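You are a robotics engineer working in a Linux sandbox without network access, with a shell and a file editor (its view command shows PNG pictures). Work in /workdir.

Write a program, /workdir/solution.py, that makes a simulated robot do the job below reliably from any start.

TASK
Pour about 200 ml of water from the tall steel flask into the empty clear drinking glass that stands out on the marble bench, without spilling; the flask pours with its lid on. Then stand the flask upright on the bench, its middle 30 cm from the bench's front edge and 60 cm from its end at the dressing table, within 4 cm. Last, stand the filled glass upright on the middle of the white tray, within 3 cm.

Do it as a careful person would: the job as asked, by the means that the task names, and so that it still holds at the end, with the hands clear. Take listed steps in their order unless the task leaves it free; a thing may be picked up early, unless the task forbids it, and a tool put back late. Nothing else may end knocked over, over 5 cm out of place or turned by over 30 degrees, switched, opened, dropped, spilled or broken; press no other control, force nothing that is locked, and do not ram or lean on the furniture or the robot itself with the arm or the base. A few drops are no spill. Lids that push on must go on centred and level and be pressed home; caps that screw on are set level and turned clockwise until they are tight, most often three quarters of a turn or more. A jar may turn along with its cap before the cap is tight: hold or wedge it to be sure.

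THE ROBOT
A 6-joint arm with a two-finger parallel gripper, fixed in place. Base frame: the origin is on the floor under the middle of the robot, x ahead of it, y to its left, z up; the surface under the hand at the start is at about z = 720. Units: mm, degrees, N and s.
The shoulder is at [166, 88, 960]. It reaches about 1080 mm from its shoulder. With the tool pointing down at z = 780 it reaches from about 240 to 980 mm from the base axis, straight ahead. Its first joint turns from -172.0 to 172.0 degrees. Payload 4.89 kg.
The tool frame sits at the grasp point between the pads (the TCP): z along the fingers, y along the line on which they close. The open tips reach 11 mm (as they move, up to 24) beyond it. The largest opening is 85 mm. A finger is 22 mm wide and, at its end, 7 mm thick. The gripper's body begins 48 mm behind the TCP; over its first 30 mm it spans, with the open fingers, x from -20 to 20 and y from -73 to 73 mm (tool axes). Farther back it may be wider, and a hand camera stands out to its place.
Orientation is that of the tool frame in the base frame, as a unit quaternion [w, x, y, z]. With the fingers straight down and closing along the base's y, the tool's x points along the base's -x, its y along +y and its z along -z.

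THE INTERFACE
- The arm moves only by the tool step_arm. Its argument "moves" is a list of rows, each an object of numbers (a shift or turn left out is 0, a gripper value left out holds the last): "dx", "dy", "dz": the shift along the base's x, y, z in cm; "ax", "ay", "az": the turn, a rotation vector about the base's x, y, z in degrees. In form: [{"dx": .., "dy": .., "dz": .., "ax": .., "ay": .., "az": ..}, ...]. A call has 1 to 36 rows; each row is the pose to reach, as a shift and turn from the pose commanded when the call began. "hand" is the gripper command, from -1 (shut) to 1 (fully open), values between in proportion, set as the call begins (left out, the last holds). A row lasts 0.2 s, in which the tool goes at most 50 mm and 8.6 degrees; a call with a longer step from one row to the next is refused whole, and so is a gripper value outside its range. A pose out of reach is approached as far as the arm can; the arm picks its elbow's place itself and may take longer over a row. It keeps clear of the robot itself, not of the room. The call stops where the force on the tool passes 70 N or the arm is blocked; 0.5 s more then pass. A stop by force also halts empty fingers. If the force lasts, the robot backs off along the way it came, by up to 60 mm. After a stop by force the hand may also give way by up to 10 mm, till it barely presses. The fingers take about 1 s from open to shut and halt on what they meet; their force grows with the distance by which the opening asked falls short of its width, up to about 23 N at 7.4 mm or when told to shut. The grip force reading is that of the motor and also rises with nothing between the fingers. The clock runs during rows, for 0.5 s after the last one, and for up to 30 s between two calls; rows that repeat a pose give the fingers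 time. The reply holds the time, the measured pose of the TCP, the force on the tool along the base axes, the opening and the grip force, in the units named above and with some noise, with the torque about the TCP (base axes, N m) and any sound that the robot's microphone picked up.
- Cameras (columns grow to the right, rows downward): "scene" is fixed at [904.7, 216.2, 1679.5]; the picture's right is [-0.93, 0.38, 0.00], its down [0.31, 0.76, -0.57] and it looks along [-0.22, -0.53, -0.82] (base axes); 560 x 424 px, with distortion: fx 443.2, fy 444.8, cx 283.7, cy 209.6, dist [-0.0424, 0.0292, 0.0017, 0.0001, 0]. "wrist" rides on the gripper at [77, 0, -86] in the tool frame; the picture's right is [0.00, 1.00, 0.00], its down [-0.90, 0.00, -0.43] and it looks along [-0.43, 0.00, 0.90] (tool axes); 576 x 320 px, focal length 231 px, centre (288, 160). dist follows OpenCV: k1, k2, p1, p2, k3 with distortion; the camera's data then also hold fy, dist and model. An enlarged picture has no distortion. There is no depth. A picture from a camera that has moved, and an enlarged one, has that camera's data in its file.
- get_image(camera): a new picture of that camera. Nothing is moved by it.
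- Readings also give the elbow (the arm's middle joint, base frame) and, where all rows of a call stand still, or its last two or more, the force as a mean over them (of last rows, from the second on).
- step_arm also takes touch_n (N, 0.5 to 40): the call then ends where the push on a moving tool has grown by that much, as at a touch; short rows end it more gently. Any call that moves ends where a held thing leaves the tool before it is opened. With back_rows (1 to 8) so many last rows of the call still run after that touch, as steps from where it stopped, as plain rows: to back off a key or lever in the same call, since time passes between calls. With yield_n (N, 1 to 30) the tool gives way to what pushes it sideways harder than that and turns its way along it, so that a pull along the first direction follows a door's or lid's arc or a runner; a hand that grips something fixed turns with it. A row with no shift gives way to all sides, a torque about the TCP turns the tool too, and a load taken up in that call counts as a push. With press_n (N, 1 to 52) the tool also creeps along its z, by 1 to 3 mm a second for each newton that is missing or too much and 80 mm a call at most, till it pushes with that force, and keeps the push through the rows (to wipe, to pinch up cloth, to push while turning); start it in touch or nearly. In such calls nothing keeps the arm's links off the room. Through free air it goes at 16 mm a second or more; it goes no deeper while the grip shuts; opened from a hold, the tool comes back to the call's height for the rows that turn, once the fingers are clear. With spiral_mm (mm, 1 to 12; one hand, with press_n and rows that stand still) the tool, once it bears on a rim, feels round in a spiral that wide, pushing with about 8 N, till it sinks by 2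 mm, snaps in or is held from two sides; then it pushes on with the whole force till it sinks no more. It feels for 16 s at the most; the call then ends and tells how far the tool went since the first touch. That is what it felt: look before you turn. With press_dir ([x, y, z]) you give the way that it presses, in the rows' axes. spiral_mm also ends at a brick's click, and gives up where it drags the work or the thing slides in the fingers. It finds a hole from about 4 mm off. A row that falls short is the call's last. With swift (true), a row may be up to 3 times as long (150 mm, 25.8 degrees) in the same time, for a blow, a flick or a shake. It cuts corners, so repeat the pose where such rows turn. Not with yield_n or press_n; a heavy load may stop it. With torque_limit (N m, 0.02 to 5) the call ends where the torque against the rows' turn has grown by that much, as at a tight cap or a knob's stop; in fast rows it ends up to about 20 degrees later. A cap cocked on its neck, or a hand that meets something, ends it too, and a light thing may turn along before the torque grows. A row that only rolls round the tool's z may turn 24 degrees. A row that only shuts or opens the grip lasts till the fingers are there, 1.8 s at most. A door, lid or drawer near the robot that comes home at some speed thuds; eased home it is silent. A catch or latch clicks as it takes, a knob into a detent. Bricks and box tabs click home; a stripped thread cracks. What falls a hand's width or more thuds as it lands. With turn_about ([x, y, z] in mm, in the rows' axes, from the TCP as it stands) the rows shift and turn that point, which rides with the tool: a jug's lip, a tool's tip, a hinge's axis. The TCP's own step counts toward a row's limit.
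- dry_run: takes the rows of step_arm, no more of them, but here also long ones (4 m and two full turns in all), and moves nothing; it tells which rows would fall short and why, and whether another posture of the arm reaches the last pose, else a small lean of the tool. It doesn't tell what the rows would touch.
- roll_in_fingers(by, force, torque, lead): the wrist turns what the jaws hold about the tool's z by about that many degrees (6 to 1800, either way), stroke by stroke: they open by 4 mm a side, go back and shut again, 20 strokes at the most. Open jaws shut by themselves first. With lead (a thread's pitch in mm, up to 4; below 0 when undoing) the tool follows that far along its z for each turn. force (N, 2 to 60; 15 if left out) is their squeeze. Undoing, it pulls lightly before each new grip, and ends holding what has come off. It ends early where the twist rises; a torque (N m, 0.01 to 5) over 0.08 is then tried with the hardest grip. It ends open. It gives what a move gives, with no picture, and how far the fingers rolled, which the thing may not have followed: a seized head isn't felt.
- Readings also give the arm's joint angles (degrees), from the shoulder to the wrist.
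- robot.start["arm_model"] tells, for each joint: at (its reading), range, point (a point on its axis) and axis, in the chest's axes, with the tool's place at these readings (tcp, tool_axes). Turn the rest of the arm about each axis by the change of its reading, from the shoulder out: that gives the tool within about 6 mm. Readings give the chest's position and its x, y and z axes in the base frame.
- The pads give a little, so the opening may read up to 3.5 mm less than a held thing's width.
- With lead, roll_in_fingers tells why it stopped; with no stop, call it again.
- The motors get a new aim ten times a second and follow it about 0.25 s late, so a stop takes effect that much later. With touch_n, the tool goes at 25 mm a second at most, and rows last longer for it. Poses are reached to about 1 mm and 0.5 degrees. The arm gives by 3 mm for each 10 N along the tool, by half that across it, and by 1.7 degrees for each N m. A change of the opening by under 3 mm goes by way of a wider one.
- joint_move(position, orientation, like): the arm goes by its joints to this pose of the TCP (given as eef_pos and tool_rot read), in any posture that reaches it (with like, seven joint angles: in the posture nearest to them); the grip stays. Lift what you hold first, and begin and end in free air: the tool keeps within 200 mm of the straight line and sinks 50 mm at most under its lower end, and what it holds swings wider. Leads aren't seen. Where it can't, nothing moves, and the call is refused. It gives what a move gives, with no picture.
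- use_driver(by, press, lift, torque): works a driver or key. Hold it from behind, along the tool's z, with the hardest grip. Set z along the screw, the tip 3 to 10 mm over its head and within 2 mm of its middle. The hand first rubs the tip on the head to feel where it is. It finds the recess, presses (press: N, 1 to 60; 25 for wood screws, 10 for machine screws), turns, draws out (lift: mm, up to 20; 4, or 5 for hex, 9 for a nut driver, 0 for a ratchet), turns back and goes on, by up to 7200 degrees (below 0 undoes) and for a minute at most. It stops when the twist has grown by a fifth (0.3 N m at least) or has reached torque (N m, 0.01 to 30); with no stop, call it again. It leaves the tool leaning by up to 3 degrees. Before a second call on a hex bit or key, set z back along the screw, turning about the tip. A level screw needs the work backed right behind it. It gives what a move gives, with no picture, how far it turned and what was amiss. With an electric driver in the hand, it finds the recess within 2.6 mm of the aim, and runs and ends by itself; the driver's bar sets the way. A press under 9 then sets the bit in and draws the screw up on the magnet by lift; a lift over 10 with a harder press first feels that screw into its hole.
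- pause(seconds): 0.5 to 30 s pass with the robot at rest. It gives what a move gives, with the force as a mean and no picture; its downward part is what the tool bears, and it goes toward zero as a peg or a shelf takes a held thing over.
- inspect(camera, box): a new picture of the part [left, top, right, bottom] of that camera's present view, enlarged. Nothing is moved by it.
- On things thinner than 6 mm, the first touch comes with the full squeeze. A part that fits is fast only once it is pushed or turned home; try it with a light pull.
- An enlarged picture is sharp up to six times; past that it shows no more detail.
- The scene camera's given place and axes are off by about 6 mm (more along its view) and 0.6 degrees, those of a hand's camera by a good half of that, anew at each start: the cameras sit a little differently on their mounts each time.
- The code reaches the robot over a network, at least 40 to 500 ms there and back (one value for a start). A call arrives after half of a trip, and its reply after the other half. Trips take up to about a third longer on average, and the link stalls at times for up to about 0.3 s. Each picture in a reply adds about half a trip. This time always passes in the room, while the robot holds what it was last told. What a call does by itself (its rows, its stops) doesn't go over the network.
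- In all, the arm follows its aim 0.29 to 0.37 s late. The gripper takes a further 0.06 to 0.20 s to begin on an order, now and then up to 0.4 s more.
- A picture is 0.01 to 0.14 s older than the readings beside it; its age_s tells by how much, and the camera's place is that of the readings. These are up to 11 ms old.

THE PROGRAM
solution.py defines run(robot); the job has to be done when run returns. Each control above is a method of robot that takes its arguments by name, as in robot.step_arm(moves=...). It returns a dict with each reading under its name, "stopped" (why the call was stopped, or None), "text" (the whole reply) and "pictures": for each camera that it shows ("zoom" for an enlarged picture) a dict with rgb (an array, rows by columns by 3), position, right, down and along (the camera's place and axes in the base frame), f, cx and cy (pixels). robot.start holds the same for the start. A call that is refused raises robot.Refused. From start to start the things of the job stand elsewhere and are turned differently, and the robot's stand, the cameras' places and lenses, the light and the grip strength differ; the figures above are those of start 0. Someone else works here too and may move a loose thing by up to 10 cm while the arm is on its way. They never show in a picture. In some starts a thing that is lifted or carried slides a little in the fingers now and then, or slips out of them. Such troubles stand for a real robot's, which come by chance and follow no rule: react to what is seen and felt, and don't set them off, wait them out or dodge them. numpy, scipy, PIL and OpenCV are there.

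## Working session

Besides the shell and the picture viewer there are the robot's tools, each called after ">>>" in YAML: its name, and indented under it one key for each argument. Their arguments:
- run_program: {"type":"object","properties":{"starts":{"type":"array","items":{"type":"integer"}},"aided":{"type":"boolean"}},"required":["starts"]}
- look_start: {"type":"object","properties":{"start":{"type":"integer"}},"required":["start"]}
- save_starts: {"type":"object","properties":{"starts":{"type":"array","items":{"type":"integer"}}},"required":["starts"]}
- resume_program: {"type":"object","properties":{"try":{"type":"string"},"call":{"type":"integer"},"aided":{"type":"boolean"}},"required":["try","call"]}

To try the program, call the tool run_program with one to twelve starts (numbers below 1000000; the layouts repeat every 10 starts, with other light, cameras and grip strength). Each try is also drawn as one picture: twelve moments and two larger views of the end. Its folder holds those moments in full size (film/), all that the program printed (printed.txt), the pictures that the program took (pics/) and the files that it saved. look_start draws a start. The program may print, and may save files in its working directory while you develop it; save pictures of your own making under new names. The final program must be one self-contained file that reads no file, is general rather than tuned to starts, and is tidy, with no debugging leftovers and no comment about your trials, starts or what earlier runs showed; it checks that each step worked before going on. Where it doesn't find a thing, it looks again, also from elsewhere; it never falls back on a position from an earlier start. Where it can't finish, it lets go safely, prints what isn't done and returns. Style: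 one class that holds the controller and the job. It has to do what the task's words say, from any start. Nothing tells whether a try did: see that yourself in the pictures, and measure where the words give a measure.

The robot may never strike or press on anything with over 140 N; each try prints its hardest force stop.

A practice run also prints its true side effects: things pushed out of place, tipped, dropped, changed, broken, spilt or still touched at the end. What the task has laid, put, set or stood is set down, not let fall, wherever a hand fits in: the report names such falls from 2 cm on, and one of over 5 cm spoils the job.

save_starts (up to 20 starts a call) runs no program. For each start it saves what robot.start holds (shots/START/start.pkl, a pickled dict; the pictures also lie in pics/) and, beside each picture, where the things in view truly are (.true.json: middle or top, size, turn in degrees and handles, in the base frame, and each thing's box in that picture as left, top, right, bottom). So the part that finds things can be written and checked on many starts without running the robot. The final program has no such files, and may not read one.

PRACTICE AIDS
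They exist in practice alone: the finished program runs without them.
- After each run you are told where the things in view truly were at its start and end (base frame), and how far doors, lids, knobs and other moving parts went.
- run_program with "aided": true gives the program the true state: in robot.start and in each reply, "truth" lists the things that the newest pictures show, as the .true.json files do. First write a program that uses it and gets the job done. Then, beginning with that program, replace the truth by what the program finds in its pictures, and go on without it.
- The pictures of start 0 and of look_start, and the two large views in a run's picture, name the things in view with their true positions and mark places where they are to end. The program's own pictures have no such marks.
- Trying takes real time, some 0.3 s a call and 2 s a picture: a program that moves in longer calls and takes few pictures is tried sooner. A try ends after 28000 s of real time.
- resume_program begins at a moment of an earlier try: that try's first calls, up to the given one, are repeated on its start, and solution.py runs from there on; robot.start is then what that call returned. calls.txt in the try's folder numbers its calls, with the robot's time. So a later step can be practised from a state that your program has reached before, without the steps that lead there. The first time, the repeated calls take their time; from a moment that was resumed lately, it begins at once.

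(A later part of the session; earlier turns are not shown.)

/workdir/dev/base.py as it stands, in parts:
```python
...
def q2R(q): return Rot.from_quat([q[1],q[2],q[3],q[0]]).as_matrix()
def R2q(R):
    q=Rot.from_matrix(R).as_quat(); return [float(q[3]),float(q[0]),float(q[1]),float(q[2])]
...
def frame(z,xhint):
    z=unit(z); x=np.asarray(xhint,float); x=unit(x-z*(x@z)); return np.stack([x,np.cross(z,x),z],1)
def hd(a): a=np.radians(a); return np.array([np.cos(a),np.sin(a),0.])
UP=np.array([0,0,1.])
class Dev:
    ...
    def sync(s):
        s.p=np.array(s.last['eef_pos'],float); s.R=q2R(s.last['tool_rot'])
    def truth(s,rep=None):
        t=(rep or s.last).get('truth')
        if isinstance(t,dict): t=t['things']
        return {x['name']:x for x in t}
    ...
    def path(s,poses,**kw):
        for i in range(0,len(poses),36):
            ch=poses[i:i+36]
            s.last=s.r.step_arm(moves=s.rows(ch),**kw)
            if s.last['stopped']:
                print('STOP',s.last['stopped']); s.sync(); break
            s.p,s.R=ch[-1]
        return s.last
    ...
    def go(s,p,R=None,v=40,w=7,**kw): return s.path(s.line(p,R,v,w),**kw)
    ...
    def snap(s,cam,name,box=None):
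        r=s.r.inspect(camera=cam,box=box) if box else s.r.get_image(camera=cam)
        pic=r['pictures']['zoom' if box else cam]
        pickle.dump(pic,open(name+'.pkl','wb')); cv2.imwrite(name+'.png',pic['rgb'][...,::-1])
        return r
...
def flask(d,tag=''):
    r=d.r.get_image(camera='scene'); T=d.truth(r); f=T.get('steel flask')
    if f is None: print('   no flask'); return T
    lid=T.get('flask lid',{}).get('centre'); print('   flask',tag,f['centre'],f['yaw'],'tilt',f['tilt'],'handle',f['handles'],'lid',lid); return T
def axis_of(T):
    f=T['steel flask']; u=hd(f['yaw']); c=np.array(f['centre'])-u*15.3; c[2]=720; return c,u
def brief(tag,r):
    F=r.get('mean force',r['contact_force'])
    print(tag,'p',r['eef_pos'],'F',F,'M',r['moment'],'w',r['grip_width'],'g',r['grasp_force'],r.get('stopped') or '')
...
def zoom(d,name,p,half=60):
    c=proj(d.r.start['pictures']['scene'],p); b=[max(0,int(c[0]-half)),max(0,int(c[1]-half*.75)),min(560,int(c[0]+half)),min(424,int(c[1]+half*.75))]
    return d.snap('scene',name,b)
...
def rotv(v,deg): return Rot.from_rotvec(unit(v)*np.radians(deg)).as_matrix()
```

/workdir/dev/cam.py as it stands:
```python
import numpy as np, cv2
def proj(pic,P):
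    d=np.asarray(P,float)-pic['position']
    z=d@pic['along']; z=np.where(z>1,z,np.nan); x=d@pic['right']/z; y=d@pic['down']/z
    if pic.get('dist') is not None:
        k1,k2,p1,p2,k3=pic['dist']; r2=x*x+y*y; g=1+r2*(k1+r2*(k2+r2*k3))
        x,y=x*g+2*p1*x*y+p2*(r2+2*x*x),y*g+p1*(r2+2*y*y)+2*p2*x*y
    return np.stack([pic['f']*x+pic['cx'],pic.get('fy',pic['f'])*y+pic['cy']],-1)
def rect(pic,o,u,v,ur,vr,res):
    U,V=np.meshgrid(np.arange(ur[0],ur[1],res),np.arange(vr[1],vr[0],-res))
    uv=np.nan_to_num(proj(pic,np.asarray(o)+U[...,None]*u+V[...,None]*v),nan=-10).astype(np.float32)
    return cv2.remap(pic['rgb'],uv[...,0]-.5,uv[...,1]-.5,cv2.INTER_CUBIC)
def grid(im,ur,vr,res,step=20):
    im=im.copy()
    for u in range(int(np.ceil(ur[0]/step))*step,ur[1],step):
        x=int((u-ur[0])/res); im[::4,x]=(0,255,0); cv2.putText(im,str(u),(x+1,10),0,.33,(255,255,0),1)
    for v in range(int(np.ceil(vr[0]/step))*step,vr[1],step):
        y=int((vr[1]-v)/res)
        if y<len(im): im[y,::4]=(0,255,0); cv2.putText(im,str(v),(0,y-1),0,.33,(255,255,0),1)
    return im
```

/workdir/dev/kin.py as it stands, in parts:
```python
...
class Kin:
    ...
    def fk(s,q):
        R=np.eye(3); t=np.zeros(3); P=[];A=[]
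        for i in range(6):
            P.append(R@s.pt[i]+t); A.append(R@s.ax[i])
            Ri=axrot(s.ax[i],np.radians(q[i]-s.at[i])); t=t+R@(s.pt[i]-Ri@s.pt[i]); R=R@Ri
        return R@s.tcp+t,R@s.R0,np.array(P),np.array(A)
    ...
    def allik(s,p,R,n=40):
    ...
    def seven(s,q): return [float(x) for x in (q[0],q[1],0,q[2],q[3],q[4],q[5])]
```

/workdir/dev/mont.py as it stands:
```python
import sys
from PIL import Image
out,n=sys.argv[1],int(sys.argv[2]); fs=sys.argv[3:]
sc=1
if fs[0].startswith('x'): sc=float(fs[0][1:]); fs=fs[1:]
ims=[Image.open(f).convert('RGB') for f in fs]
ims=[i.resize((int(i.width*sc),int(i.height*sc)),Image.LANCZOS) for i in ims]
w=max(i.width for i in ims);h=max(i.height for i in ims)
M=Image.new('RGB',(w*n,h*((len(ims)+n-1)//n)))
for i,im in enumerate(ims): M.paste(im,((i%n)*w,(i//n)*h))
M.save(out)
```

>>> run_program:
  starts: [14,19]
  aided: true

```text
start 14: the program ran to its end; ended at 179 s after 86 calls; force stops 0; side effects: flask is still touched; picture: runs/009_start14/film.png
truly, at the start (base frame, mm): steel flask middle [828.0, -388.0, 866.0], turned -124.0 degrees; drinking glass middle [530.0, -164.0, 786.0], turned 93.0 degrees; marble bench top [700.0, -395.0, 720.0], turned -90.0 degrees; white tray middle [907.0, 67.0, 729.0], turned -10.0 degrees
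truly, at the end (base frame, mm): steel flask middle [470.0, -354.0, 884.0], turned -102.0 degrees; drinking glass middle [530.0, -164.0, 786.0], turned 93.0 degrees; marble bench top [700.0, -395.0, 720.0], turned -90.0 degrees; white tray middle [907.0, 67.0, 729.0], turned -10.0 degrees; flask lid middle [472.0, -324.0, 1028.0], turned -102.0 degrees
[0.02, 0.02, -17.65] M [0.83, -0.45, 0.01] w 74.9 g 0.1 
th72 t=105.0 ml=10 p [497.9, -293.4, 993.9] F [-0.04, 0.01, -17.64] M [0.83, -0.46, -0.01] w 74.9 g 0.0 
    tilt 68.1 tip(tool) [-153.2  -84.9  -20.4] tcp(flask) [ 82.2   6.7 211.4] axis(tool) [  2.2 -57.2  -1.5] tip [ 518.  -161.8  878.3]
th73 t=109.4 ml=-10 p [499.1, -291.6, 996.5] F [-0.02, 0.06, -17.75] M [0.86, -0.46, 0.0] w 74.9 g 0.0 
th74 t=113.4 ml=-31 p [499.6, -289.5, 998.2] F [0.05, -0.04, -17.71] M [0.89, -0.45, 0.05] w 74.9 g 0.0 
th75 t=117.5 ml=61 p [500.9, -287.4, 999.7] F [0.08, 0.02, -17.62] M [0.88, -0.49, 0.02] w 74.9 g 0.1 
    tilt 71.0 tip(tool) [-152.9  -85.2  -20.9] tcp(flask) [ 82.1   7.1 211.3] axis(tool) [  2.2 -57.2  -1.4] tip [ 518.7 -161.2  877.9]
th76 t=122.3 ml=-82 p [501.5, -285.1, 1002.6] F [0.11, -0.02, -17.81] M [0.91, -0.48, 0.04] w 74.9 g 0.2 
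th77 t=126.3 ml=-51 p [501.6, -282.2, 1004.9] F [-0.06, 0.15, -17.33] M [0.88, -0.48, 0.02] w 74.9 g 0.0 
th78 t=130.5 ml=31 p [503.0, -281.2, 1006.2] F [0.0, 0.16, -16.83] M [0.85, -0.45, 0.02] w 74.9 g 0.1 
    tilt 74.5 tip(tool) [-153.2  -84.8  -21.4] tcp(flask) [ 82.2   6.6 211.2] axis(tool) [  2.1 -57.2  -1.6] tip [ 518.1 -162.   877. ]
th79 t=135.3 ml=153 p [503.6, -279.0, 1008.1] F [-0.1, 0.15, -16.02] M [0.85, -0.45, -0.01] w 74.9 g 0.0 
th80 t=139.7 ml=235 p [504.5, -276.9, 1009.9] F [0.14, 0.07, -15.31] M [0.81, -0.43, 0.01] w 74.9 g 0.1 
wait t=142.9 ml=235 p [504.5, -276.8, 1009.9] F [0.01, 0.02, -15.37] M [0.82, -0.41, -0.01] w 74.9 g 0.1 
wait t=145.6 ml=255 p [504.5, -276.9, 1009.9] F [0.09, 0.19, -15.5] M [0.8, -0.41, -0.02] w 74.9 g 0.0 
wait t=148.4 ml=153 p [504.5, -276.9, 1009.9] F [0.08, -0.03, -15.27] M [0.8, -0.41, 0.02] w 74.9 g 0.0 
wait t=151.1 ml=255 p [504.5, -276.8, 1009.9] F [0.0, -0.01, -15.29] M [0.78, -0.42, -0.01] w 74.9 g 0.0 
back ml=133 p [493.0, -311.7, 1005.4] F [0.04, -0.19, -15.2] M [0.52, -0.27, -0.02] w 74.9 g 0.1 
back ml=214 p [493.0, -311.7, 1005.4] F [0.09, -0.06, -15.21] M [0.5, -0.31, -0.04] w 74.9 g 0.0 
back ml=245 p [493.0, -311.7, 1005.4] F [-0.05, 0.1, -15.39] M [0.53, -0.34, -0.03] w 74.9 g 0.0 
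upright p [463.1, -408.5, 955.4] F [-0.08, -0.07, -15.43] M [-0.94, 0.15, 0.01] w 75.4 g 0.0 
upright tilt 5.9 tip(tool) [-155.5  -69.   -21.5] tcp(flask) [ 76.6   7.2 211.2] axis(tool) [ -3.8 -57.1  -2. ] tip [ 488.3 -251.4 1019.5]
{'name': 'drinking glass', 'centre': [530.0, -164.0, 786.0], 'size': [71.0, 71.0, 132.0], 'yaw': 93.0, 'tilt': 0, 'foot_top_z': [720.0, 852.0]}

start 19: the program ran to its end; ended at 174 s after 76 calls; force stops 0; side effects: flask is still touched; picture: runs/009_start19/film.png
truly, at the start (base frame, mm): steel flask middle [879.0, 212.0, 866.0], turned 125.0 degrees; drinking glass middle [607.0, 185.0, 786.0], turned 94.0 degrees; marble bench top [845.0, 145.0, 720.0], turned -45.0 degrees; white tray middle [700.0, 557.0, 729.0], turned -83.0 degrees
truly, at the end (base frame, mm): steel flask middle [547.0, 367.0, 887.0], turned 103.0 degrees; drinking glass middle [607.0, 185.0, 786.0], turned 94.0 degrees; white tray middle [700.0, 557.0, 729.0], turned -83.0 degrees; flask lid middle [550.0, 346.0, 1032.0], turned 103.0 degrees
1 p [573.9, 322.3, 992.3] F [0.1, -0.02, -17.75] M [-0.84, -0.48, 0.02] w 74.9 g 0.0 
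th69 t=96.9 ml=-82 p [574.3, 321.2, 990.4] F [0.03, -0.04, -17.69] M [-0.77, -0.47, -0.03] w 74.9 g 0.1 
    tilt 67.8 tip(tool) [-155.2   77.9  -15. ] tcp(flask) [ 80.1  -8.6 211.8] axis(tool) [-0.5 57.3  0.1] tip [598.  190.8 877.2]
th70 t=101.7 ml=-31 p [575.5, 318.8, 989.7] F [-0.05, 0.0, -17.63] M [-0.84, -0.45, 0.0] w 74.9 g 0.1 
th71 t=105.9 ml=-31 p [575.8, 316.4, 991.5] F [-0.09, -0.17, -17.88] M [-0.89, -0.46, 0.01] w 74.9 g 0.1 
th72 t=110.1 ml=-31 p [576.2, 314.9, 993.5] F [0.1, 0.14, -17.77] M [-0.86, -0.48, 0.01] w 74.9 g 0.0 
    tilt 70.6 tip(tool) [-155.1   77.8  -15.9] tcp(flask) [ 80.1  -8.6 212.1] axis(tool) [-0.4 57.3 -0.1] tip [598.2 190.2 873.8]
th73 t=114.8 ml=-82 p [576.6, 312.3, 995.3] F [0.12, 0.13, -17.93] M [-0.87, -0.47, 0.03] w 74.9 g 0.1 
th74 t=119.1 ml=-20 p [577.4, 310.2, 997.9] F [0.02, 0.17, -17.38] M [-0.9, -0.48, 0.01] w 74.9 g 0.0 
th75 t=123.3 ml=31 p [577.9, 308.8, 1000.1] F [0.07, -0.06, -17.27] M [-0.88, -0.45, 0.02] w 74.9 g 0.0 
    tilt 73.1 tip(tool) [-154.7   78.9  -16.4] tcp(flask) [ 80.3  -8.7 212.1] axis(tool) [-0.  57.3  0.2] tip [597.9 188.9 874.9]
th76 t=128.6 ml=82 p [578.5, 306.1, 1002.3] F [0.13, -0.26, -16.63] M [-0.85, -0.5, 0.04] w 74.9 g 0.0 
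th77 t=133.4 ml=224 p [579.7, 304.1, 1004.4] F [0.05, -0.02, -16.06] M [-0.84, -0.43, 0.0] w 74.9 g 0.0 
wait t=136.8 ml=112 p [579.7, 304.1, 1004.4] F [0.1, 0.04, -15.81] M [-0.83, -0.43, -0.03] w 74.9 g 0.0 
wait t=139.6 ml=184 p [579.7, 304.1, 1004.4] F [0.04, 0.05, -15.82] M [-0.81, -0.47, 0.0] w 74.9 g 0.1 
wait t=142.5 ml=173 p [579.7, 304.1, 1004.4] F [-0.03, -0.04, -15.77] M [-0.82, -0.45, 0.01] w 74.9 g 0.0 
wait t=145.3 ml=235 p [579.7, 304.1, 1004.4] F [-0.23, -0.13, -15.73] M [-0.84, -0.49, 0.0] w 74.9 g 0.1 
back ml=112 p [570.2, 333.4, 1005.2] F [-0.05, 0.06, -15.65] M [-0.56, -0.35, 0.01] w 74.9 g 0.0 
back ml=214 p [570.2, 333.4, 1005.2] F [-0.02, -0.02, -15.84] M [-0.57, -0.39, 0.04] w 74.9 g 0.1 
back ml=143 p [570.2, 333.4, 1005.2] F [0.15, -0.09, -15.76] M [-0.58, -0.42, 0.02] w 74.9 g 0.0 
upright p [541.1, 430.0, 955.0] F [0.13, 0.1, -15.82] M [1.17, 0.15, -0.01] w 74.9 g 0.1 
upright tilt 2.4 tip(tool) [-155.3   79.1  -20.7] tcp(flask) [ 81.   -9.3 211.2] axis(tool) [-0.2 57.3 -0.2] tip [ 566.8  273.  1028.1]
{'name': 'drinking glass', 'centre': [607.0, 185.0, 786.0], 'size': [71.0, 71.0, 132.0], 'yaw': 94.0, 'tilt': 0, 'foot_top_z': [720.0, 852.0]}
```

```bash
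cd /workdir; for s in 14 19; do head -32 runs/009_start$s/printed.txt | cut -c1-170 | grep -v -e chest -e elbow -e "joints allow" -e tool_rot -e grip_w -e grasp_f; done; ls runs/009_start14/*.png runs/009_start19/*.png; python3 dev/mont.py pics/a.png 3 runs/009_start14/{p79,p80,end}.png runs/009_start19/{p76,p77,end}.png
```

```text
at p [799.1, -444.6, 933.3] F [0.09, -0.03, -0.09] M [0.03, 0.02, 0.01] w 55.7 g 0.2 
grip p [799.0, -444.6, 931.8] F [-0.51, 0.29, -5.21] M [0.14, 0.14, 0.04] w 74.7 g 0.0 
grip tilt 0.1 tip(tool) [-153.7  -79.2   -6.6] tcp(flask) [ 78.5   8.5 211.7] axis(tool) [ -0.  -57.3  -0.2] tip [ 879.7 -313.5 1010.7]
up p [800.1, -445.2, 1090.1] F [-0.04, 0.03, -17.67] M [-0.96, 0.51, -0.04] w 75.2 g 0.0 
up tilt 5.7 tip(tool) [-155.6  -68.6   -8.9] tcp(flask) [ 75.7   8.2 212.1] axis(tool) [ -3.8 -57.2  -0.8] tip [ 880.8 -309.4 1153.8]
beside tilt 6.2 tip(tool) [-155.   -68.6   -8.6] tcp(flask) [ 74.9   8.3 211.7] axis(tool) [ -4.  -57.2  -0.4] tip [ 500.9 -255.9 1017.7]
th20 p [471.0, -384.1, 1005.0] F [0.06, 0.12, -17.67] M [-0.45, -0.03, -0.03] w 75.2 g 0.1 
    tilt 24.5 tip(tool) [-155.6  -68.4   -9. ] tcp(flask) [ 75.4   8.  211.7] axis(tool) [ -4.  -57.2  -0.5] tip [ 513.1 -219.4 1014.6]
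th40 p [484.9, -338.1, 1024.1] F [-0.12, 0.18, -17.69] M [0.19, -0.2, 0.0] w 75.2 g 0.0 
    tilt 43.0 tip(tool) [-155.   -69.1   -9.2] tcp(flask) [ 75.3   8.2 212.2] axis(tool) [ -3.6 -57.2  -0.2] tip [ 525.  -179.2  979.1]
th55 p [489.3, -323.4, 1015.6] F [0.06, -0.08, -17.77] M [0.53, -0.38, 0.02] w 75.2 g 0.0 
    tilt 55.5 tip(tool) [-154.7  -75.2  -19.1] tcp(flask) [ 78.5   7.6 211.4] axis(tool) [ -1.5 -57.3  -0.9] tip [ 517.  -172.9  934.8]
th62 p [492.5, -311.7, 1005.6] F [-0.03, 0.2, -17.55] M [0.57, -0.4, -0.01] w 74.9 g 0.1 
    tilt 58.5 tip(tool) [-153.   -85.1  -21.8] tcp(flask) [ 82.4   6.7 211.5] axis(tool) [  2.3 -57.2  -1.4] tip [ 516.4 -163.   913.7]
t: 62.3
eef_pos: [492.5, -311.7, 1005.6]
contact_force: [-0.1, 0.2, -17.4]
mean force: [-0.03, 0.2, -17.55]
moment: [0.57, -0.4, -0.01]
joint angles: [-75.3, 1.0, 0.0, 134.5, 45.8, -32.1, 29.5]
th63 t=66.6 ml=51 p [492.7, -309.9, 1004.0] F [0.07, -0.01, -17.8] M [0.64, -0.41, -0.04] w 74.9 g 0.1 
    tilt 59.7 tip(tool) [-153.3  -84.3  -21.6] tcp(flask) [ 82.1   6.9 211.5] axis(tool) [  2.  -57.2  -1.4] tip [ 516.5 -163.3  909. ]
th64 t=71.4 ml=-51 p [494.4, -309.3, 1001.6] F [0.04, -0.2, -17.85] M [0.66, -0.4, 0.0] w 74.9 g 0.1 
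th65 t=75.4 ml=-51 p [494.4, -307.4, 999.3] F [0.1, -0.08, -17.78] M [0.65, -0.4, -0.03] w 74.9 g 0.1 
th66 t=79.4 ml=-82 p [494.9, -304.7, 997.3] F [0.06, -0.09, -17.8] M [0.73, -0.41, -0.04] w 74.9 g 0.2 
    tilt 62.8 tip(tool) [-153.3  -84.8  -22.5] tcp(flask) [ 82.1   6.7 210.7] axis(tool) [  1.9 -57.2  -1.8] tip [ 516.  -162.4  894.9]
at p [849.1, 269.4, 933.8] F [-0.15, -0.03, -0.12] M [0.01, -0.02, -0.02] w 55.1 g 0.0 
grip p [849.3, 269.3, 932.2] F [-0.28, -0.05, -6.75] M [0.04, 0.11, -0.02] w 74.9 g 0.0 
grip tilt 0.1 tip(tool) [-154.4   78.    -9.5] tcp(flask) [ 78.9  -9.2 212.1] axis(tool) [-0.3 57.3  0.1] tip [ 929.7  137.5 1010.7]
up p [850.4, 269.3, 1090.8] F [0.0, 0.09, -17.85] M [1.12, 0.6, 0.02] w 74.9 g 0.0 
up tilt 2.5 tip(tool) [-155.    78.5   -9.2] tcp(flask) [ 79.4  -9.7 211.6] axis(tool) [-0.4 57.3 -0. ] tip [ 933.3  134.8 1163.4]
beside tilt 2.7 tip(tool) [-154.6   78.5   -8.1] tcp(flask) [ 79.   -9.4 211.6] axis(tool) [-0.4 57.3  0.3] tip [ 577.2  277.2 1026.7]
th20 p [549.4, 405.2, 1005.0] F [-0.19, 0.05, -17.82] M [0.67, 0.03, 0.04] w 74.9 g 0.0 
    tilt 21.1 tip(tool) [-154.8   78.2   -9. ] tcp(flask) [ 79.5  -9.5 212.2] axis(tool) [-0.2 57.3  0. ] tip [ 590.2  237.4 1023. ]
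th40 p [563.1, 359.4, 1023.1] F [0.04, 0.04, -17.76] M [-0.03, -0.16, -0.03] w 74.9 g 0.1 
    tilt 40.4 tip(tool) [-154.9   77.8   -9.5] tcp(flask) [ 79.1  -9.2 211.7] axis(tool) [-0.6 57.3  0.2] tip [603.3 195.2 983.6]
th55 p [566.8, 343.6, 1015.4] F [-0.19, 0.05, -17.74] M [-0.52, -0.32, 0.02] w 74.9 g 0.0 
    tilt 54.0 tip(tool) [-154.6   78.3  -11. ] tcp(flask) [ 79.4  -9.  212.1] axis(tool) [-0.2 57.3  0.1] tip [601.9 192.8 936.8]
th62 p [570.9, 332.4, 1004.6] F [0.08, -0.21, -17.79] M [-0.73, -0.41, -0.01] w 74.9 g 0.1 
    tilt 61.0 tip(tool) [-155.1   77.9  -10.2] tcp(flask) [ 79.6  -9.  211.9] axis(tool) [-0.4 57.3  0.1] tip [602.7 191.6 907.8]
t: 65.0
eef_pos: [570.9, 332.4, 1004.6]
contact_force: [-0.3, -0.6, -17.4]
mean force: [0.08, -0.21, -17.79]
moment: [-0.73, -0.41, -0.01]
joint angles: [22.8, 10.6, 0.0, 123.7, 44.4, -96.1, -29.4]
th63 t=69.8 ml=-41 p [571.2, 331.0, 1003.3] F [-0.04, 0.02, -17.65] M [-0.71, -0.44, -0.01] w 74.9 g 0.0 
    tilt 61.9 tip(tool) [-155.    77.6  -11.5] tcp(flask) [ 79.6  -8.5 212.2] axis(tool) [-0.5 57.3  0.5] tip [601.3 191.5 904.3]
th64 t=74.7 ml=-31 p [571.2, 329.3, 1001.4] F [0.28, -0.04, -17.71] M [-0.76, -0.43, 0.02] w 74.9 g 0.1 
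th65 t=79.0 ml=-20 p [571.7, 328.1, 999.4] F [-0.09, -0.06, -17.73] M [-0.74, -0.47, 0.0] w 74.9 g 0.1 
th66 t=83.2 ml=-41 p [572.6, 325.8, 997.5] F [0.03, -0.02, -17.68] M [-0.78, -0.42, 0.0] w 74.9 g 0.1 
    tilt 64.4 tip(tool) [-154.8   78.4  -12.6] tcp(flask) [ 79.8  -9.  212.1] axis(tool) [-0.2 57.3 -0. ] tip [600.9 190.2 892.2]
runs/009_start14/end.png
runs/009_start14/film.png
runs/009_start14/p63.png
runs/009_start14/p70.png
runs/009_start14/p71.png
runs/009_start14/p75.png
runs/009_start14/p78.png
runs/009_start14/p79.png
runs/009_start14/p80.png
runs/009_start19/end.png
runs/009_start19/film.png
runs/009_start19/p68.png
runs/009_start19/p75.png
runs/009_start19/p76.png
runs/009_start19/p77.png
```

View /workdir/pics/a.png

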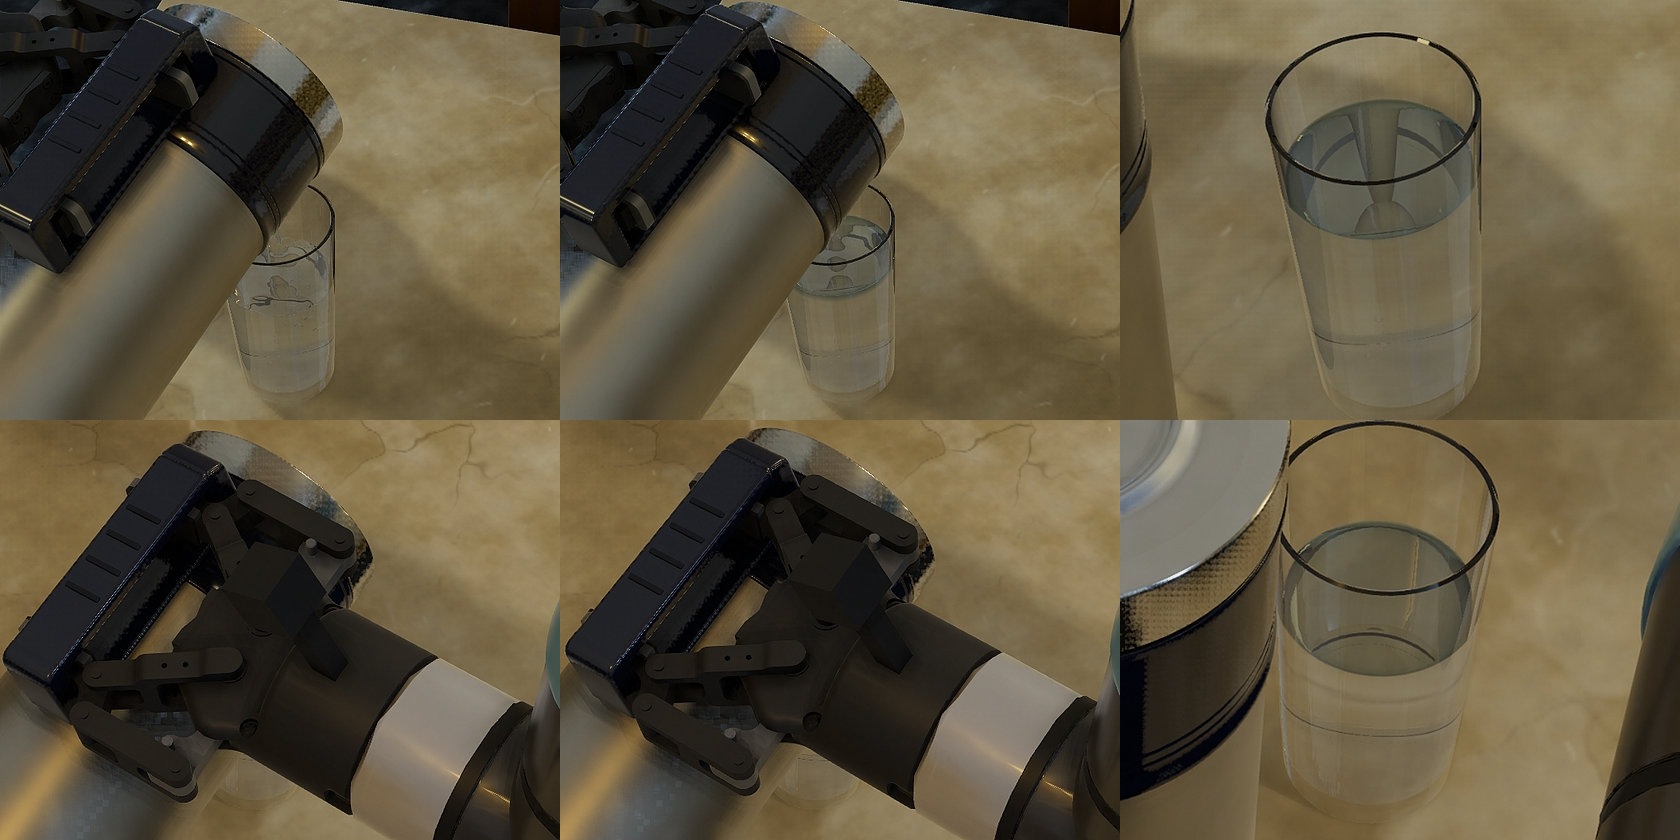

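```bash
cd /workdir; cat > solution.py <<'EOF'
import sys; sys.path.insert(0,'/workdir/dev')
from base import *
from kin import *
np.set_printoptions(precision=1,suppress=True)
def wrap(a): return (a+180)%360-180
def run(robot):
    d=Dev(robot); T=d.truth(); K=Kin(robot.start); c,u=axis_of(T); yaw=T['steel flask']['yaw']
    az=np.degrees(np.arctan2(c[1],c[0]-60)); phi=wrap(yaw-az-180)
    if abs(phi)>100: a0=yaw+180; rad=64; h=281; half=10; sgn=-1; turn=35; psi=-25
    else:
        a0=yaw; rad=88; h=272 if c[0]<700 else 160; half=12.5; sgn=1; turn=60; psi=18
    print('phi',phi,'h',h)
    z=hd(az+psi); R=frame(z*np.cos(.2)-UP*np.sin(.2),UP); z=R[:,2]
    def at(a,gap=0):
        dd=hd(a); t=sgn*np.cross(UP,dd); lead=R[:,1]*np.sign(R[:,1]@t)
        return c+dd*rad-t*(half+gap)+UP*h-lead*7-z*24
    p=at(a0,12); pp=p-z*70; qs=K.allik(np.r_[pp[:2],1130],R); print(qs); q=min(qs,key=lambda q:q[3])
    r=robot.joint_move(position=list(np.r_[pp[:2],1130]),orientation=R2q(R),like=K.seven(q)); d.last=r; d.sync()
    d.go(pp,R,hand=-1); d.go(p,v=10); brief('at',d.last); d.snap('wrist','w0')
    d.go(at(a0),v=3)
    for a in range(0,turn,10):
        d.path([(at(a0+sgn*b),R) for b in np.arange(a+2,a+10.1,2)]); brief(f'a{a+10}',d.last)
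        T=d.truth(zoom(d,f'z{a}',c+UP*220,70)); f=T['steel flask']; c2,_=axis_of(T); dd=hd(a0+sgn*(a+10))
        print('   turned',wrap(f['yaw']-yaw),'tilt',f['tilt'],'shift along d,t',(c2-c)@dd,(c2-c)@(sgn*np.cross(UP,dd)))
    d.go(d.p-z*70,v=10); flask(d)
EOF
```

```text
(no output)
```

>>> run_program:
  starts: [6,2,5]
  aided: true

```text
start 6: the program ran to its end; ended at 23 s after 15 calls; force stops 0; side effects: none; picture: runs/010_start6/film.png
truly, at the start (base frame, mm): steel flask middle [824.0, -569.0, 866.0], turned -75.0 degrees; drinking glass middle [660.0, -117.0, 786.0], turned 101.0 degrees; marble bench top [605.0, -456.0, 720.0], turned -135.0 degrees; white tray middle [933.0, -270.0, 729.0], turned -131.0 degrees
truly, at the end (base frame, mm): steel flask middle [834.0, -556.0, 866.0], turned -100.0 degrees; drinking glass middle [660.0, -117.0, 786.0], turned 101.0 degrees; marble bench top [605.0, -456.0, 720.0], turned -135.0 degrees; white tray middle [933.0, -270.0, 729.0], turned -131.0 degrees; flask lid middle [836.0, -541.0, 1012.0], turned -100.0 degrees
phi 141.09953659869183 h 281
[array([ -34. ,   34.5,   91.3,  203. ,  116.6, -174.2]), array([ -34. ,   30.3,   67.2,   -5.3, -116.6,    5.8])]
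at p [765.0, -480.6, 1005.1] F [0.1, -0.3, -0.5] M [0.0, -0.02, 0.02] w 0.0 g 28.4 
a10 p [787.1, -473.9, 1005.4] F [-1.6, 1.9, 0.0] M [0.02, -0.04, -0.02] w 0.0 g 28.8 
   turned -10.0 tilt 0 shift along d,t 4.951947641129005 6.081179926317603
a20 p [797.4, -471.0, 1006.1] F [-2.2, 2.7, 0.7] M [-0.02, -0.03, -0.02] w 0.0 g 28.8 
   turned -16.0 tilt 0 shift along d,t 9.377924912170835 9.44555639116687
a30 p [808.2, -470.7, 1006.9] F [-1.9, 2.5, 2.2] M [-0.09, -0.01, -0.01] w 0.0 g 29.4 
   turned -21.0 tilt 1 shift along d,t 11.918220949438973 11.879332760665934
a40 p [819.1, -473.8, 1006.2] F [-2.0, 2.9, 1.9] M [-0.05, -0.02, -0.04] w 0.0 g 28.9 
   turned -25.0 tilt 3 shift along d,t 14.473758812647313 13.792084650390462
   flask  [834.0, -556.0, 866.0] -100.0 tilt 0 handle [[819.0, -639.0, 933.0]] lid [836.0, -541.0, 1012.0]

start 2: the program ran to its end; ended at 22 s after 19 calls; force stops 0; side effects: none; picture: runs/010_start2/film.png
truly, at the start (base frame, mm): steel flask middle [533.0, -567.0, 866.0], turned 136.0 degrees; drinking glass middle [629.0, -124.0, 786.0], turned -145.0 degrees; marble bench top [534.0, -456.0, 720.0], turned -135.0 degrees; white tray middle [838.0, -262.0, 729.0], turned 31.0 degrees
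truly, at the end (base frame, mm): steel flask middle [493.0, -593.0, 866.0], turned -173.0 degrees; drinking glass middle [629.0, -124.0, 786.0], turned -145.0 degrees; marble bench top [534.0, -456.0, 720.0], turned -135.0 degrees; white tray middle [838.0, -262.0, 729.0], turned 31.0 degrees; flask lid middle [509.0, -591.0, 1012.0], turned -173.0 degrees
phi 6.039707601643443 h 272
[array([-85. ,   6.2, 133.6, 211.2,  38.5, 165.2]), array([-85. ,  -1.7, 108.3,  -2. , -38.5, -14.8])]
at p [480.7, -479.5, 996.6] F [0.1, -0.8, 0.2] M [0.02, -0.01, 0.0] w 0.2 g 36.1 
a10 p [461.3, -498.4, 996.8] F [0.2, 2.7, 1.6] M [-0.02, 0.01, 0.02] w 0.2 g 36.2 
   turned 11.0 tilt 0 shift along d,t 6.941878803802909 4.326165243023115
a20 p [451.6, -511.9, 996.3] F [2.0, 1.9, 0.0] M [-0.04, 0.02, 0.04] w 0.2 g 36.2 
   turned 19.0 tilt 0 shift along d,t 12.576216926676748 6.516363846109307
a30 p [444.2, -525.3, 996.7] F [-0.5, 2.1, 0.6] M [0.01, -0.01, 0.0] w 0.2 g 35.8 
   turned 27.0 tilt 0 shift along d,t 19.32287906198346 6.719231435117105
a40 p [440.6, -539.4, 997.6] F [-0.8, 3.3, 0.5] M [-0.03, -0.01, 0.02] w 0.2 g 35.7 
   turned 35.0 tilt 0 shift along d,t 25.49878844803772 6.5598593015366085
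a50 p [438.9, -556.1, 997.5] F [-2.5, 2.9, 2.2] M [-0.06, -0.04, 0.01] w 0.2 g 36.2 
   turned 44.0 tilt 1 shift along d,t 31.517301032312133 6.110747201272361
a60 p [438.3, -570.3, 997.4] F [-2.6, 2.9, 3.5] M [-0.07, -0.05, 0.02] w 0.2 g 36.4 
   turned 49.0 tilt 2 shift along d,t 33.99310941396784 6.937208984037223
   flask  [493.0, -593.0, 866.0] -173.0 tilt 0 handle [[410.0, -603.0, 933.0]] lid [509.0, -591.0, 1012.0]

start 5: the program ran to its end; ended at 26 s after 19 calls; force stops 0; side effects: none; picture: runs/010_start5/film.png
truly, at the start (base frame, mm): steel flask middle [871.0, -251.0, 866.0], turned 156.0 degrees; drinking glass middle [478.0, -28.0, 786.0], turned 171.0 degrees; marble bench top [600.0, -295.0, 720.0], turned -90.0 degrees; white tray middle [821.0, 78.0, 729.0], turned -147.0 degrees
truly, at the end (base frame, mm): steel flask middle [855.0, -290.0, 866.0], turned -154.0 degrees; drinking glass middle [478.0, -28.0, 786.0], turned 171.0 degrees; white tray middle [821.0, 78.0, 729.0], turned -147.0 degrees; flask lid middle [869.0, -283.0, 1012.0], turned -154.0 degrees; mains adapter middle [824.0, -684.0, 734.0], turned -82.0 degrees
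phi -6.682827458445274 h 160
[array([-41.4,  20. , 115.1, 209.8,  48.9, 169.8]), array([-41.4,  13. ,  91.7,  -0.5, -49. , -10.2])]
at p [790.9, -191.7, 885.4] F [-2.1, 2.6, 1.0] M [-0.01, 0.03, -0.01] w 0.0 g 23.6 
a10 p [778.9, -216.1, 885.2] F [-0.8, 2.9, -0.1] M [0.01, 0.03, -0.01] w 0.0 g 22.9 
   turned 13.0 tilt 0 shift along d,t 3.6749259322004475 5.756339934984891
a20 p [774.9, -231.7, 886.4] F [-1.3, 3.2, 0.3] M [-0.03, -0.01, -0.01] w 0.0 g 23.3 
   turned 20.0 tilt 0 shift along d,t 7.0787829179449755 9.360796774451929
a30 p [772.0, -247.3, 884.6] F [-1.6, 3.5, 0.5] M [0.02, -0.02, 0.0] w 0.0 g 23.2 
   turned 27.0 tilt 0 shift along d,t 11.786931879393878 9.7977926879341
a40 p [773.8, -261.8, 885.1] F [-0.1, 2.6, 1.4] M [-0.03, -0.03, 0.02] w 0.0 g 23.1 
   turned 34.0 tilt 0 shift along d,t 16.57725526333022 10.975992780872687
a50 p [776.6, -277.5, 884.8] F [-2.2, 2.2, 1.0] M [-0.02, 0.06, -0.05] w 0.0 g 22.7 
   turned 42.0 tilt 0 shift along d,t 22.653759267706 11.257545551617607
a60 p [782.4, -290.7, 885.2] F [-1.6, 1.8, 0.8] M [0.03, 0.01, 0.0] w 0.0 g 23.4 
   turned 50.0 tilt 0 shift along d,t 27.862552876026324 10.744710189970558
   flask  [855.0, -290.0, 866.0] -154.0 tilt 0 handle [[780.0, -326.0, 933.0]] lid [869.0, -283.0, 1012.0]
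```

```bash
cd /workdir; cat >> dev/base.py <<'EOF'
import json
def load_shot(i):
    s=pickle.load(open(f'/workdir/shots/{i}/start.pkl','rb')); T={}
    for c in ('scene','wrist'):
        for t in json.load(open(f'/workdir/shots/{i}/pics/000_{c}.true.json'))['things']: T[t['name']]=t
    return s,T
def bench_of(T):
    b=T['marble bench']; x=hd(b['yaw']); y=np.cross(UP,x); return np.array(b['top'])-605*x-390*y,x,y
EOF
python3 -c "
import sys; sys.path.insert(0,'dev')
from base import *; from cam import *
S=[load_shot(i) for i in range(20)]
def med(fn,ur,vr,res,step=100):
    A=[]
    for s,T in S:
        o,x,y=bench_of(T); o2,u,v=fn(o,x,y); im=rect(s['pictures']['scene'],o2,u,v,ur,vr,res).astype(np.float32); im[im.sum(-1)==0]=np.nan; A.append(im)
    m=np.nan_to_num(np.nanmedian(A,0)); return grid((255*(m/255)**.7).astype(np.uint8),ur,vr,res,step)
import warnings; warnings.simplefilter('ignore')
a=med(lambda o,x,y:(o,x,y),(-500,1500),(-100,900),2.5)
b=med(lambda o,x,y:(o+UP*200,x,y),(-500,1500),(-100,900),2.5)
c=med(lambda o,x,y:(o+UP*330,x,y),(-500,1500),(-100,900),2.5)
d=med(lambda o,x,y:(o+y*770,x,UP),(-500,1500),(-200,800),2.5)
cv2.imwrite('pics/a.png',np.vstack([np.hstack([a,b]),np.hstack([c,d])])[...,::-1])
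"

```

```text
(no output)
```

View /workdir/pics/a.png

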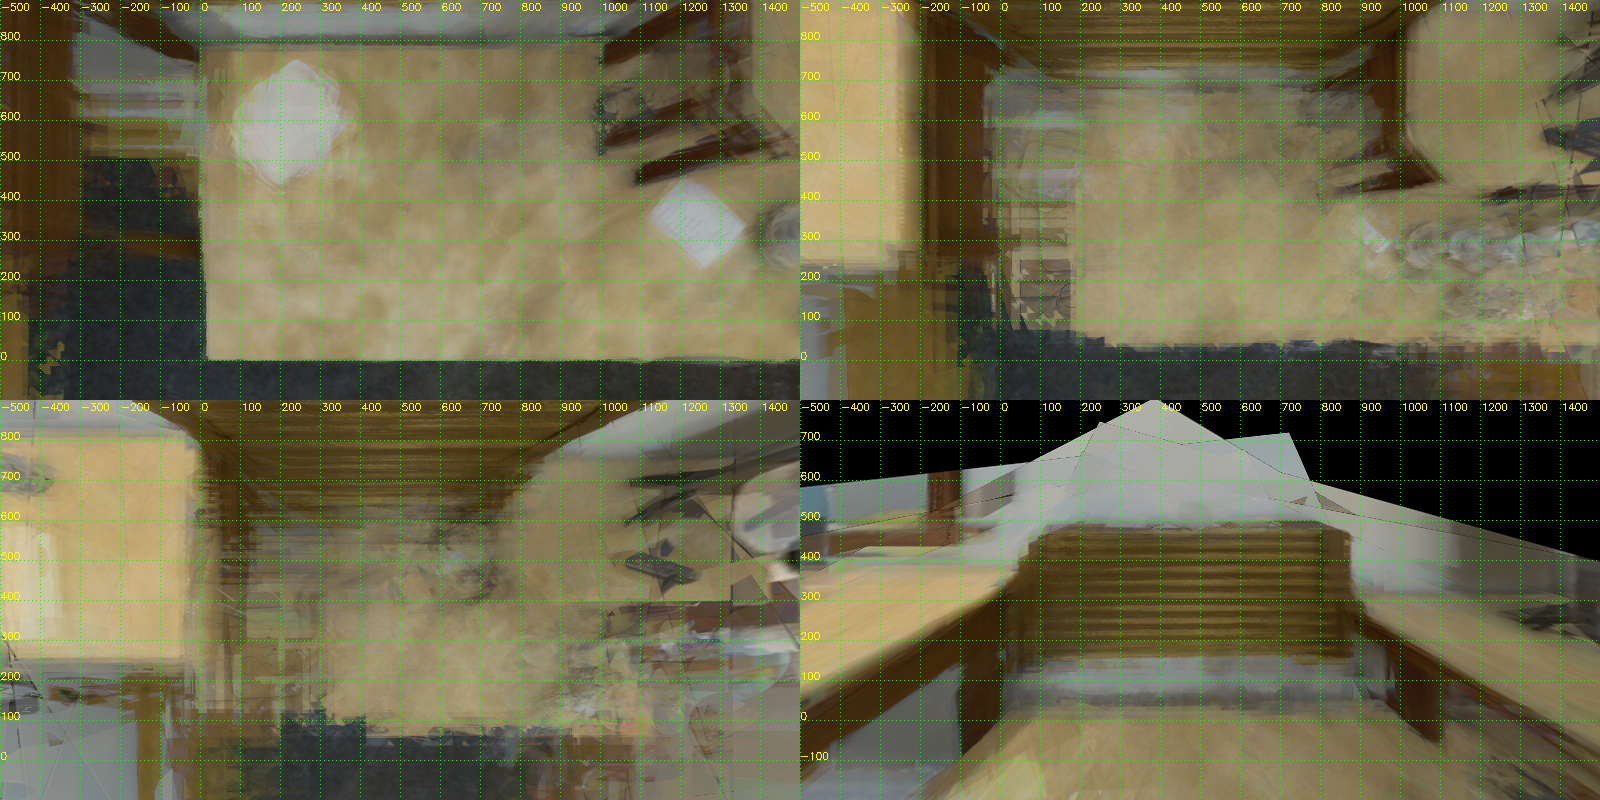

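```bash
cd /workdir; python3 -c "
import sys; sys.path.insert(0,'dev')
from base import *; from cam import *
S=[load_shot(i) for i in range(20)]
import warnings; warnings.simplefilter('ignore')
def med(h,ur,vr,res,ids):
    A=[]
    for i in ids:
        s,T=S[i]; o,x,y=bench_of(T); im=rect(s['pictures']['scene'],o+UP*h,x,y,ur,vr,res).astype(np.float32); im[im.sum(-1)==0]=np.nan; A.append(im)
    m=np.nan_to_num(np.nanmean(A,0)); return grid((255*(m/255)**.7).astype(np.uint8),ur,vr,res,100)
a=[med(h,(-350,150),(100,900),2,[4,9,14,16,7,13,17,3]) for h in (300,330,360,390,420,450)]
b=[med(h,(800,1300),(100,900),2,[0,1,2,3,6,11,12,13,17,19]) for h in (140,170,200,230,260,290)]
cv2.imwrite('pics/a.png',np.vstack([np.hstack(a),np.hstack(b)])[...,::-1])
"

```

```text
(no output)
```

View /workdir/pics/a.png

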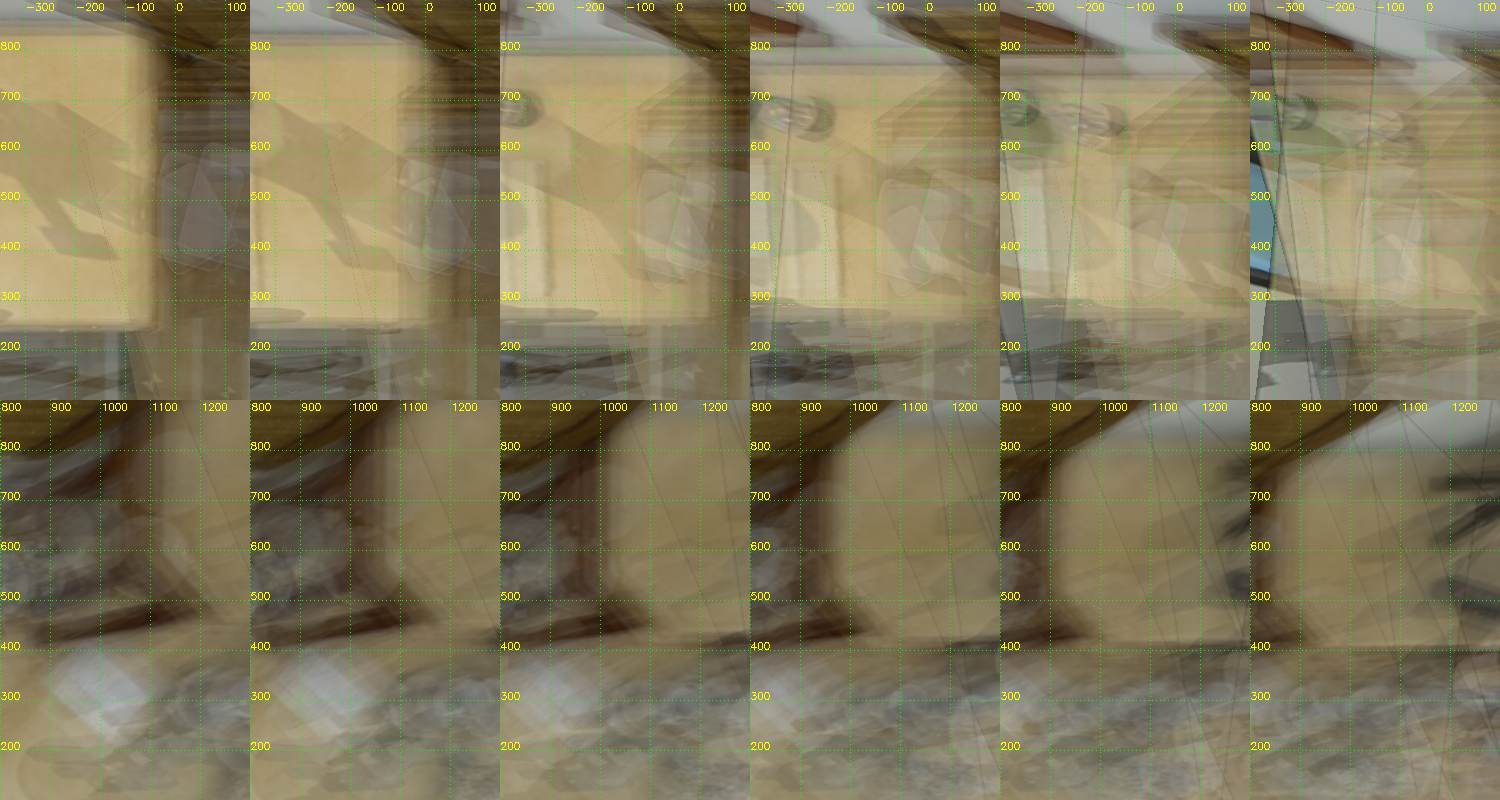

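```bash
cd /workdir; cat > solution.py <<'EOF'
import sys; sys.path.insert(0,'/workdir/dev')
from base import *
from kin import *
np.set_printoptions(precision=1,suppress=True,linewidth=200)
def run(robot):
    d=Dev(robot); K=Kin(robot.start)
    q=np.array([-20,0,100,10,-70,90.]); p,R,P,A=K.fk(q); R=frame(R[:,2]*[1,1,0],R[:,0]*[1,1,0])
    r=robot.joint_move(position=list(p),orientation=R2q(R),like=K.seven(q)); d.last=r; d.p,d.R=p,R; print(p,r['t'],r['eef_pos'],r['joint angles'])
    W=P[5]
    def pose(a): Q=rotv(UP,a); return W+Q@(p-W),Q@R
    def tell(tag,t0,n):
        r=d.last; Rm=q2R(r['tool_rot']); print(tag,'dt %.1f (%.1f)'%(r['t']-t0,.2*n+.5),np.array(r['joint angles']),'err',np.array(r['eef_pos'])-d.p,np.degrees(Rot.from_matrix(Rm@d.R.T).as_rotvec()),r['stopped'])
    d.path([pose(a) for a in range(5,51,5)])
    for a in (55,60,64,67,69,70,71,73,76,80,90):
        t=d.last['t']; d.path([pose(a)]); tell(a,t,1)
    for step in (2,4,8):
        for seq in (np.arange(90,45,-step),np.arange(46,91,step)):
            t=d.last['t']; d.path([pose(a) for a in seq]); tell(f'sweep{step}',t,len(seq))
    for a in (50,90,50):
        t=d.last['t']; pp,RR=pose(a); qq=q.copy(); qq[4]+=a; d.last=robot.joint_move(position=list(pp),orientation=R2q(RR),like=K.seven(qq)); d.p,d.R=pp,RR; tell('jm',t,0)
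EOF
```

```text
(no output)
```

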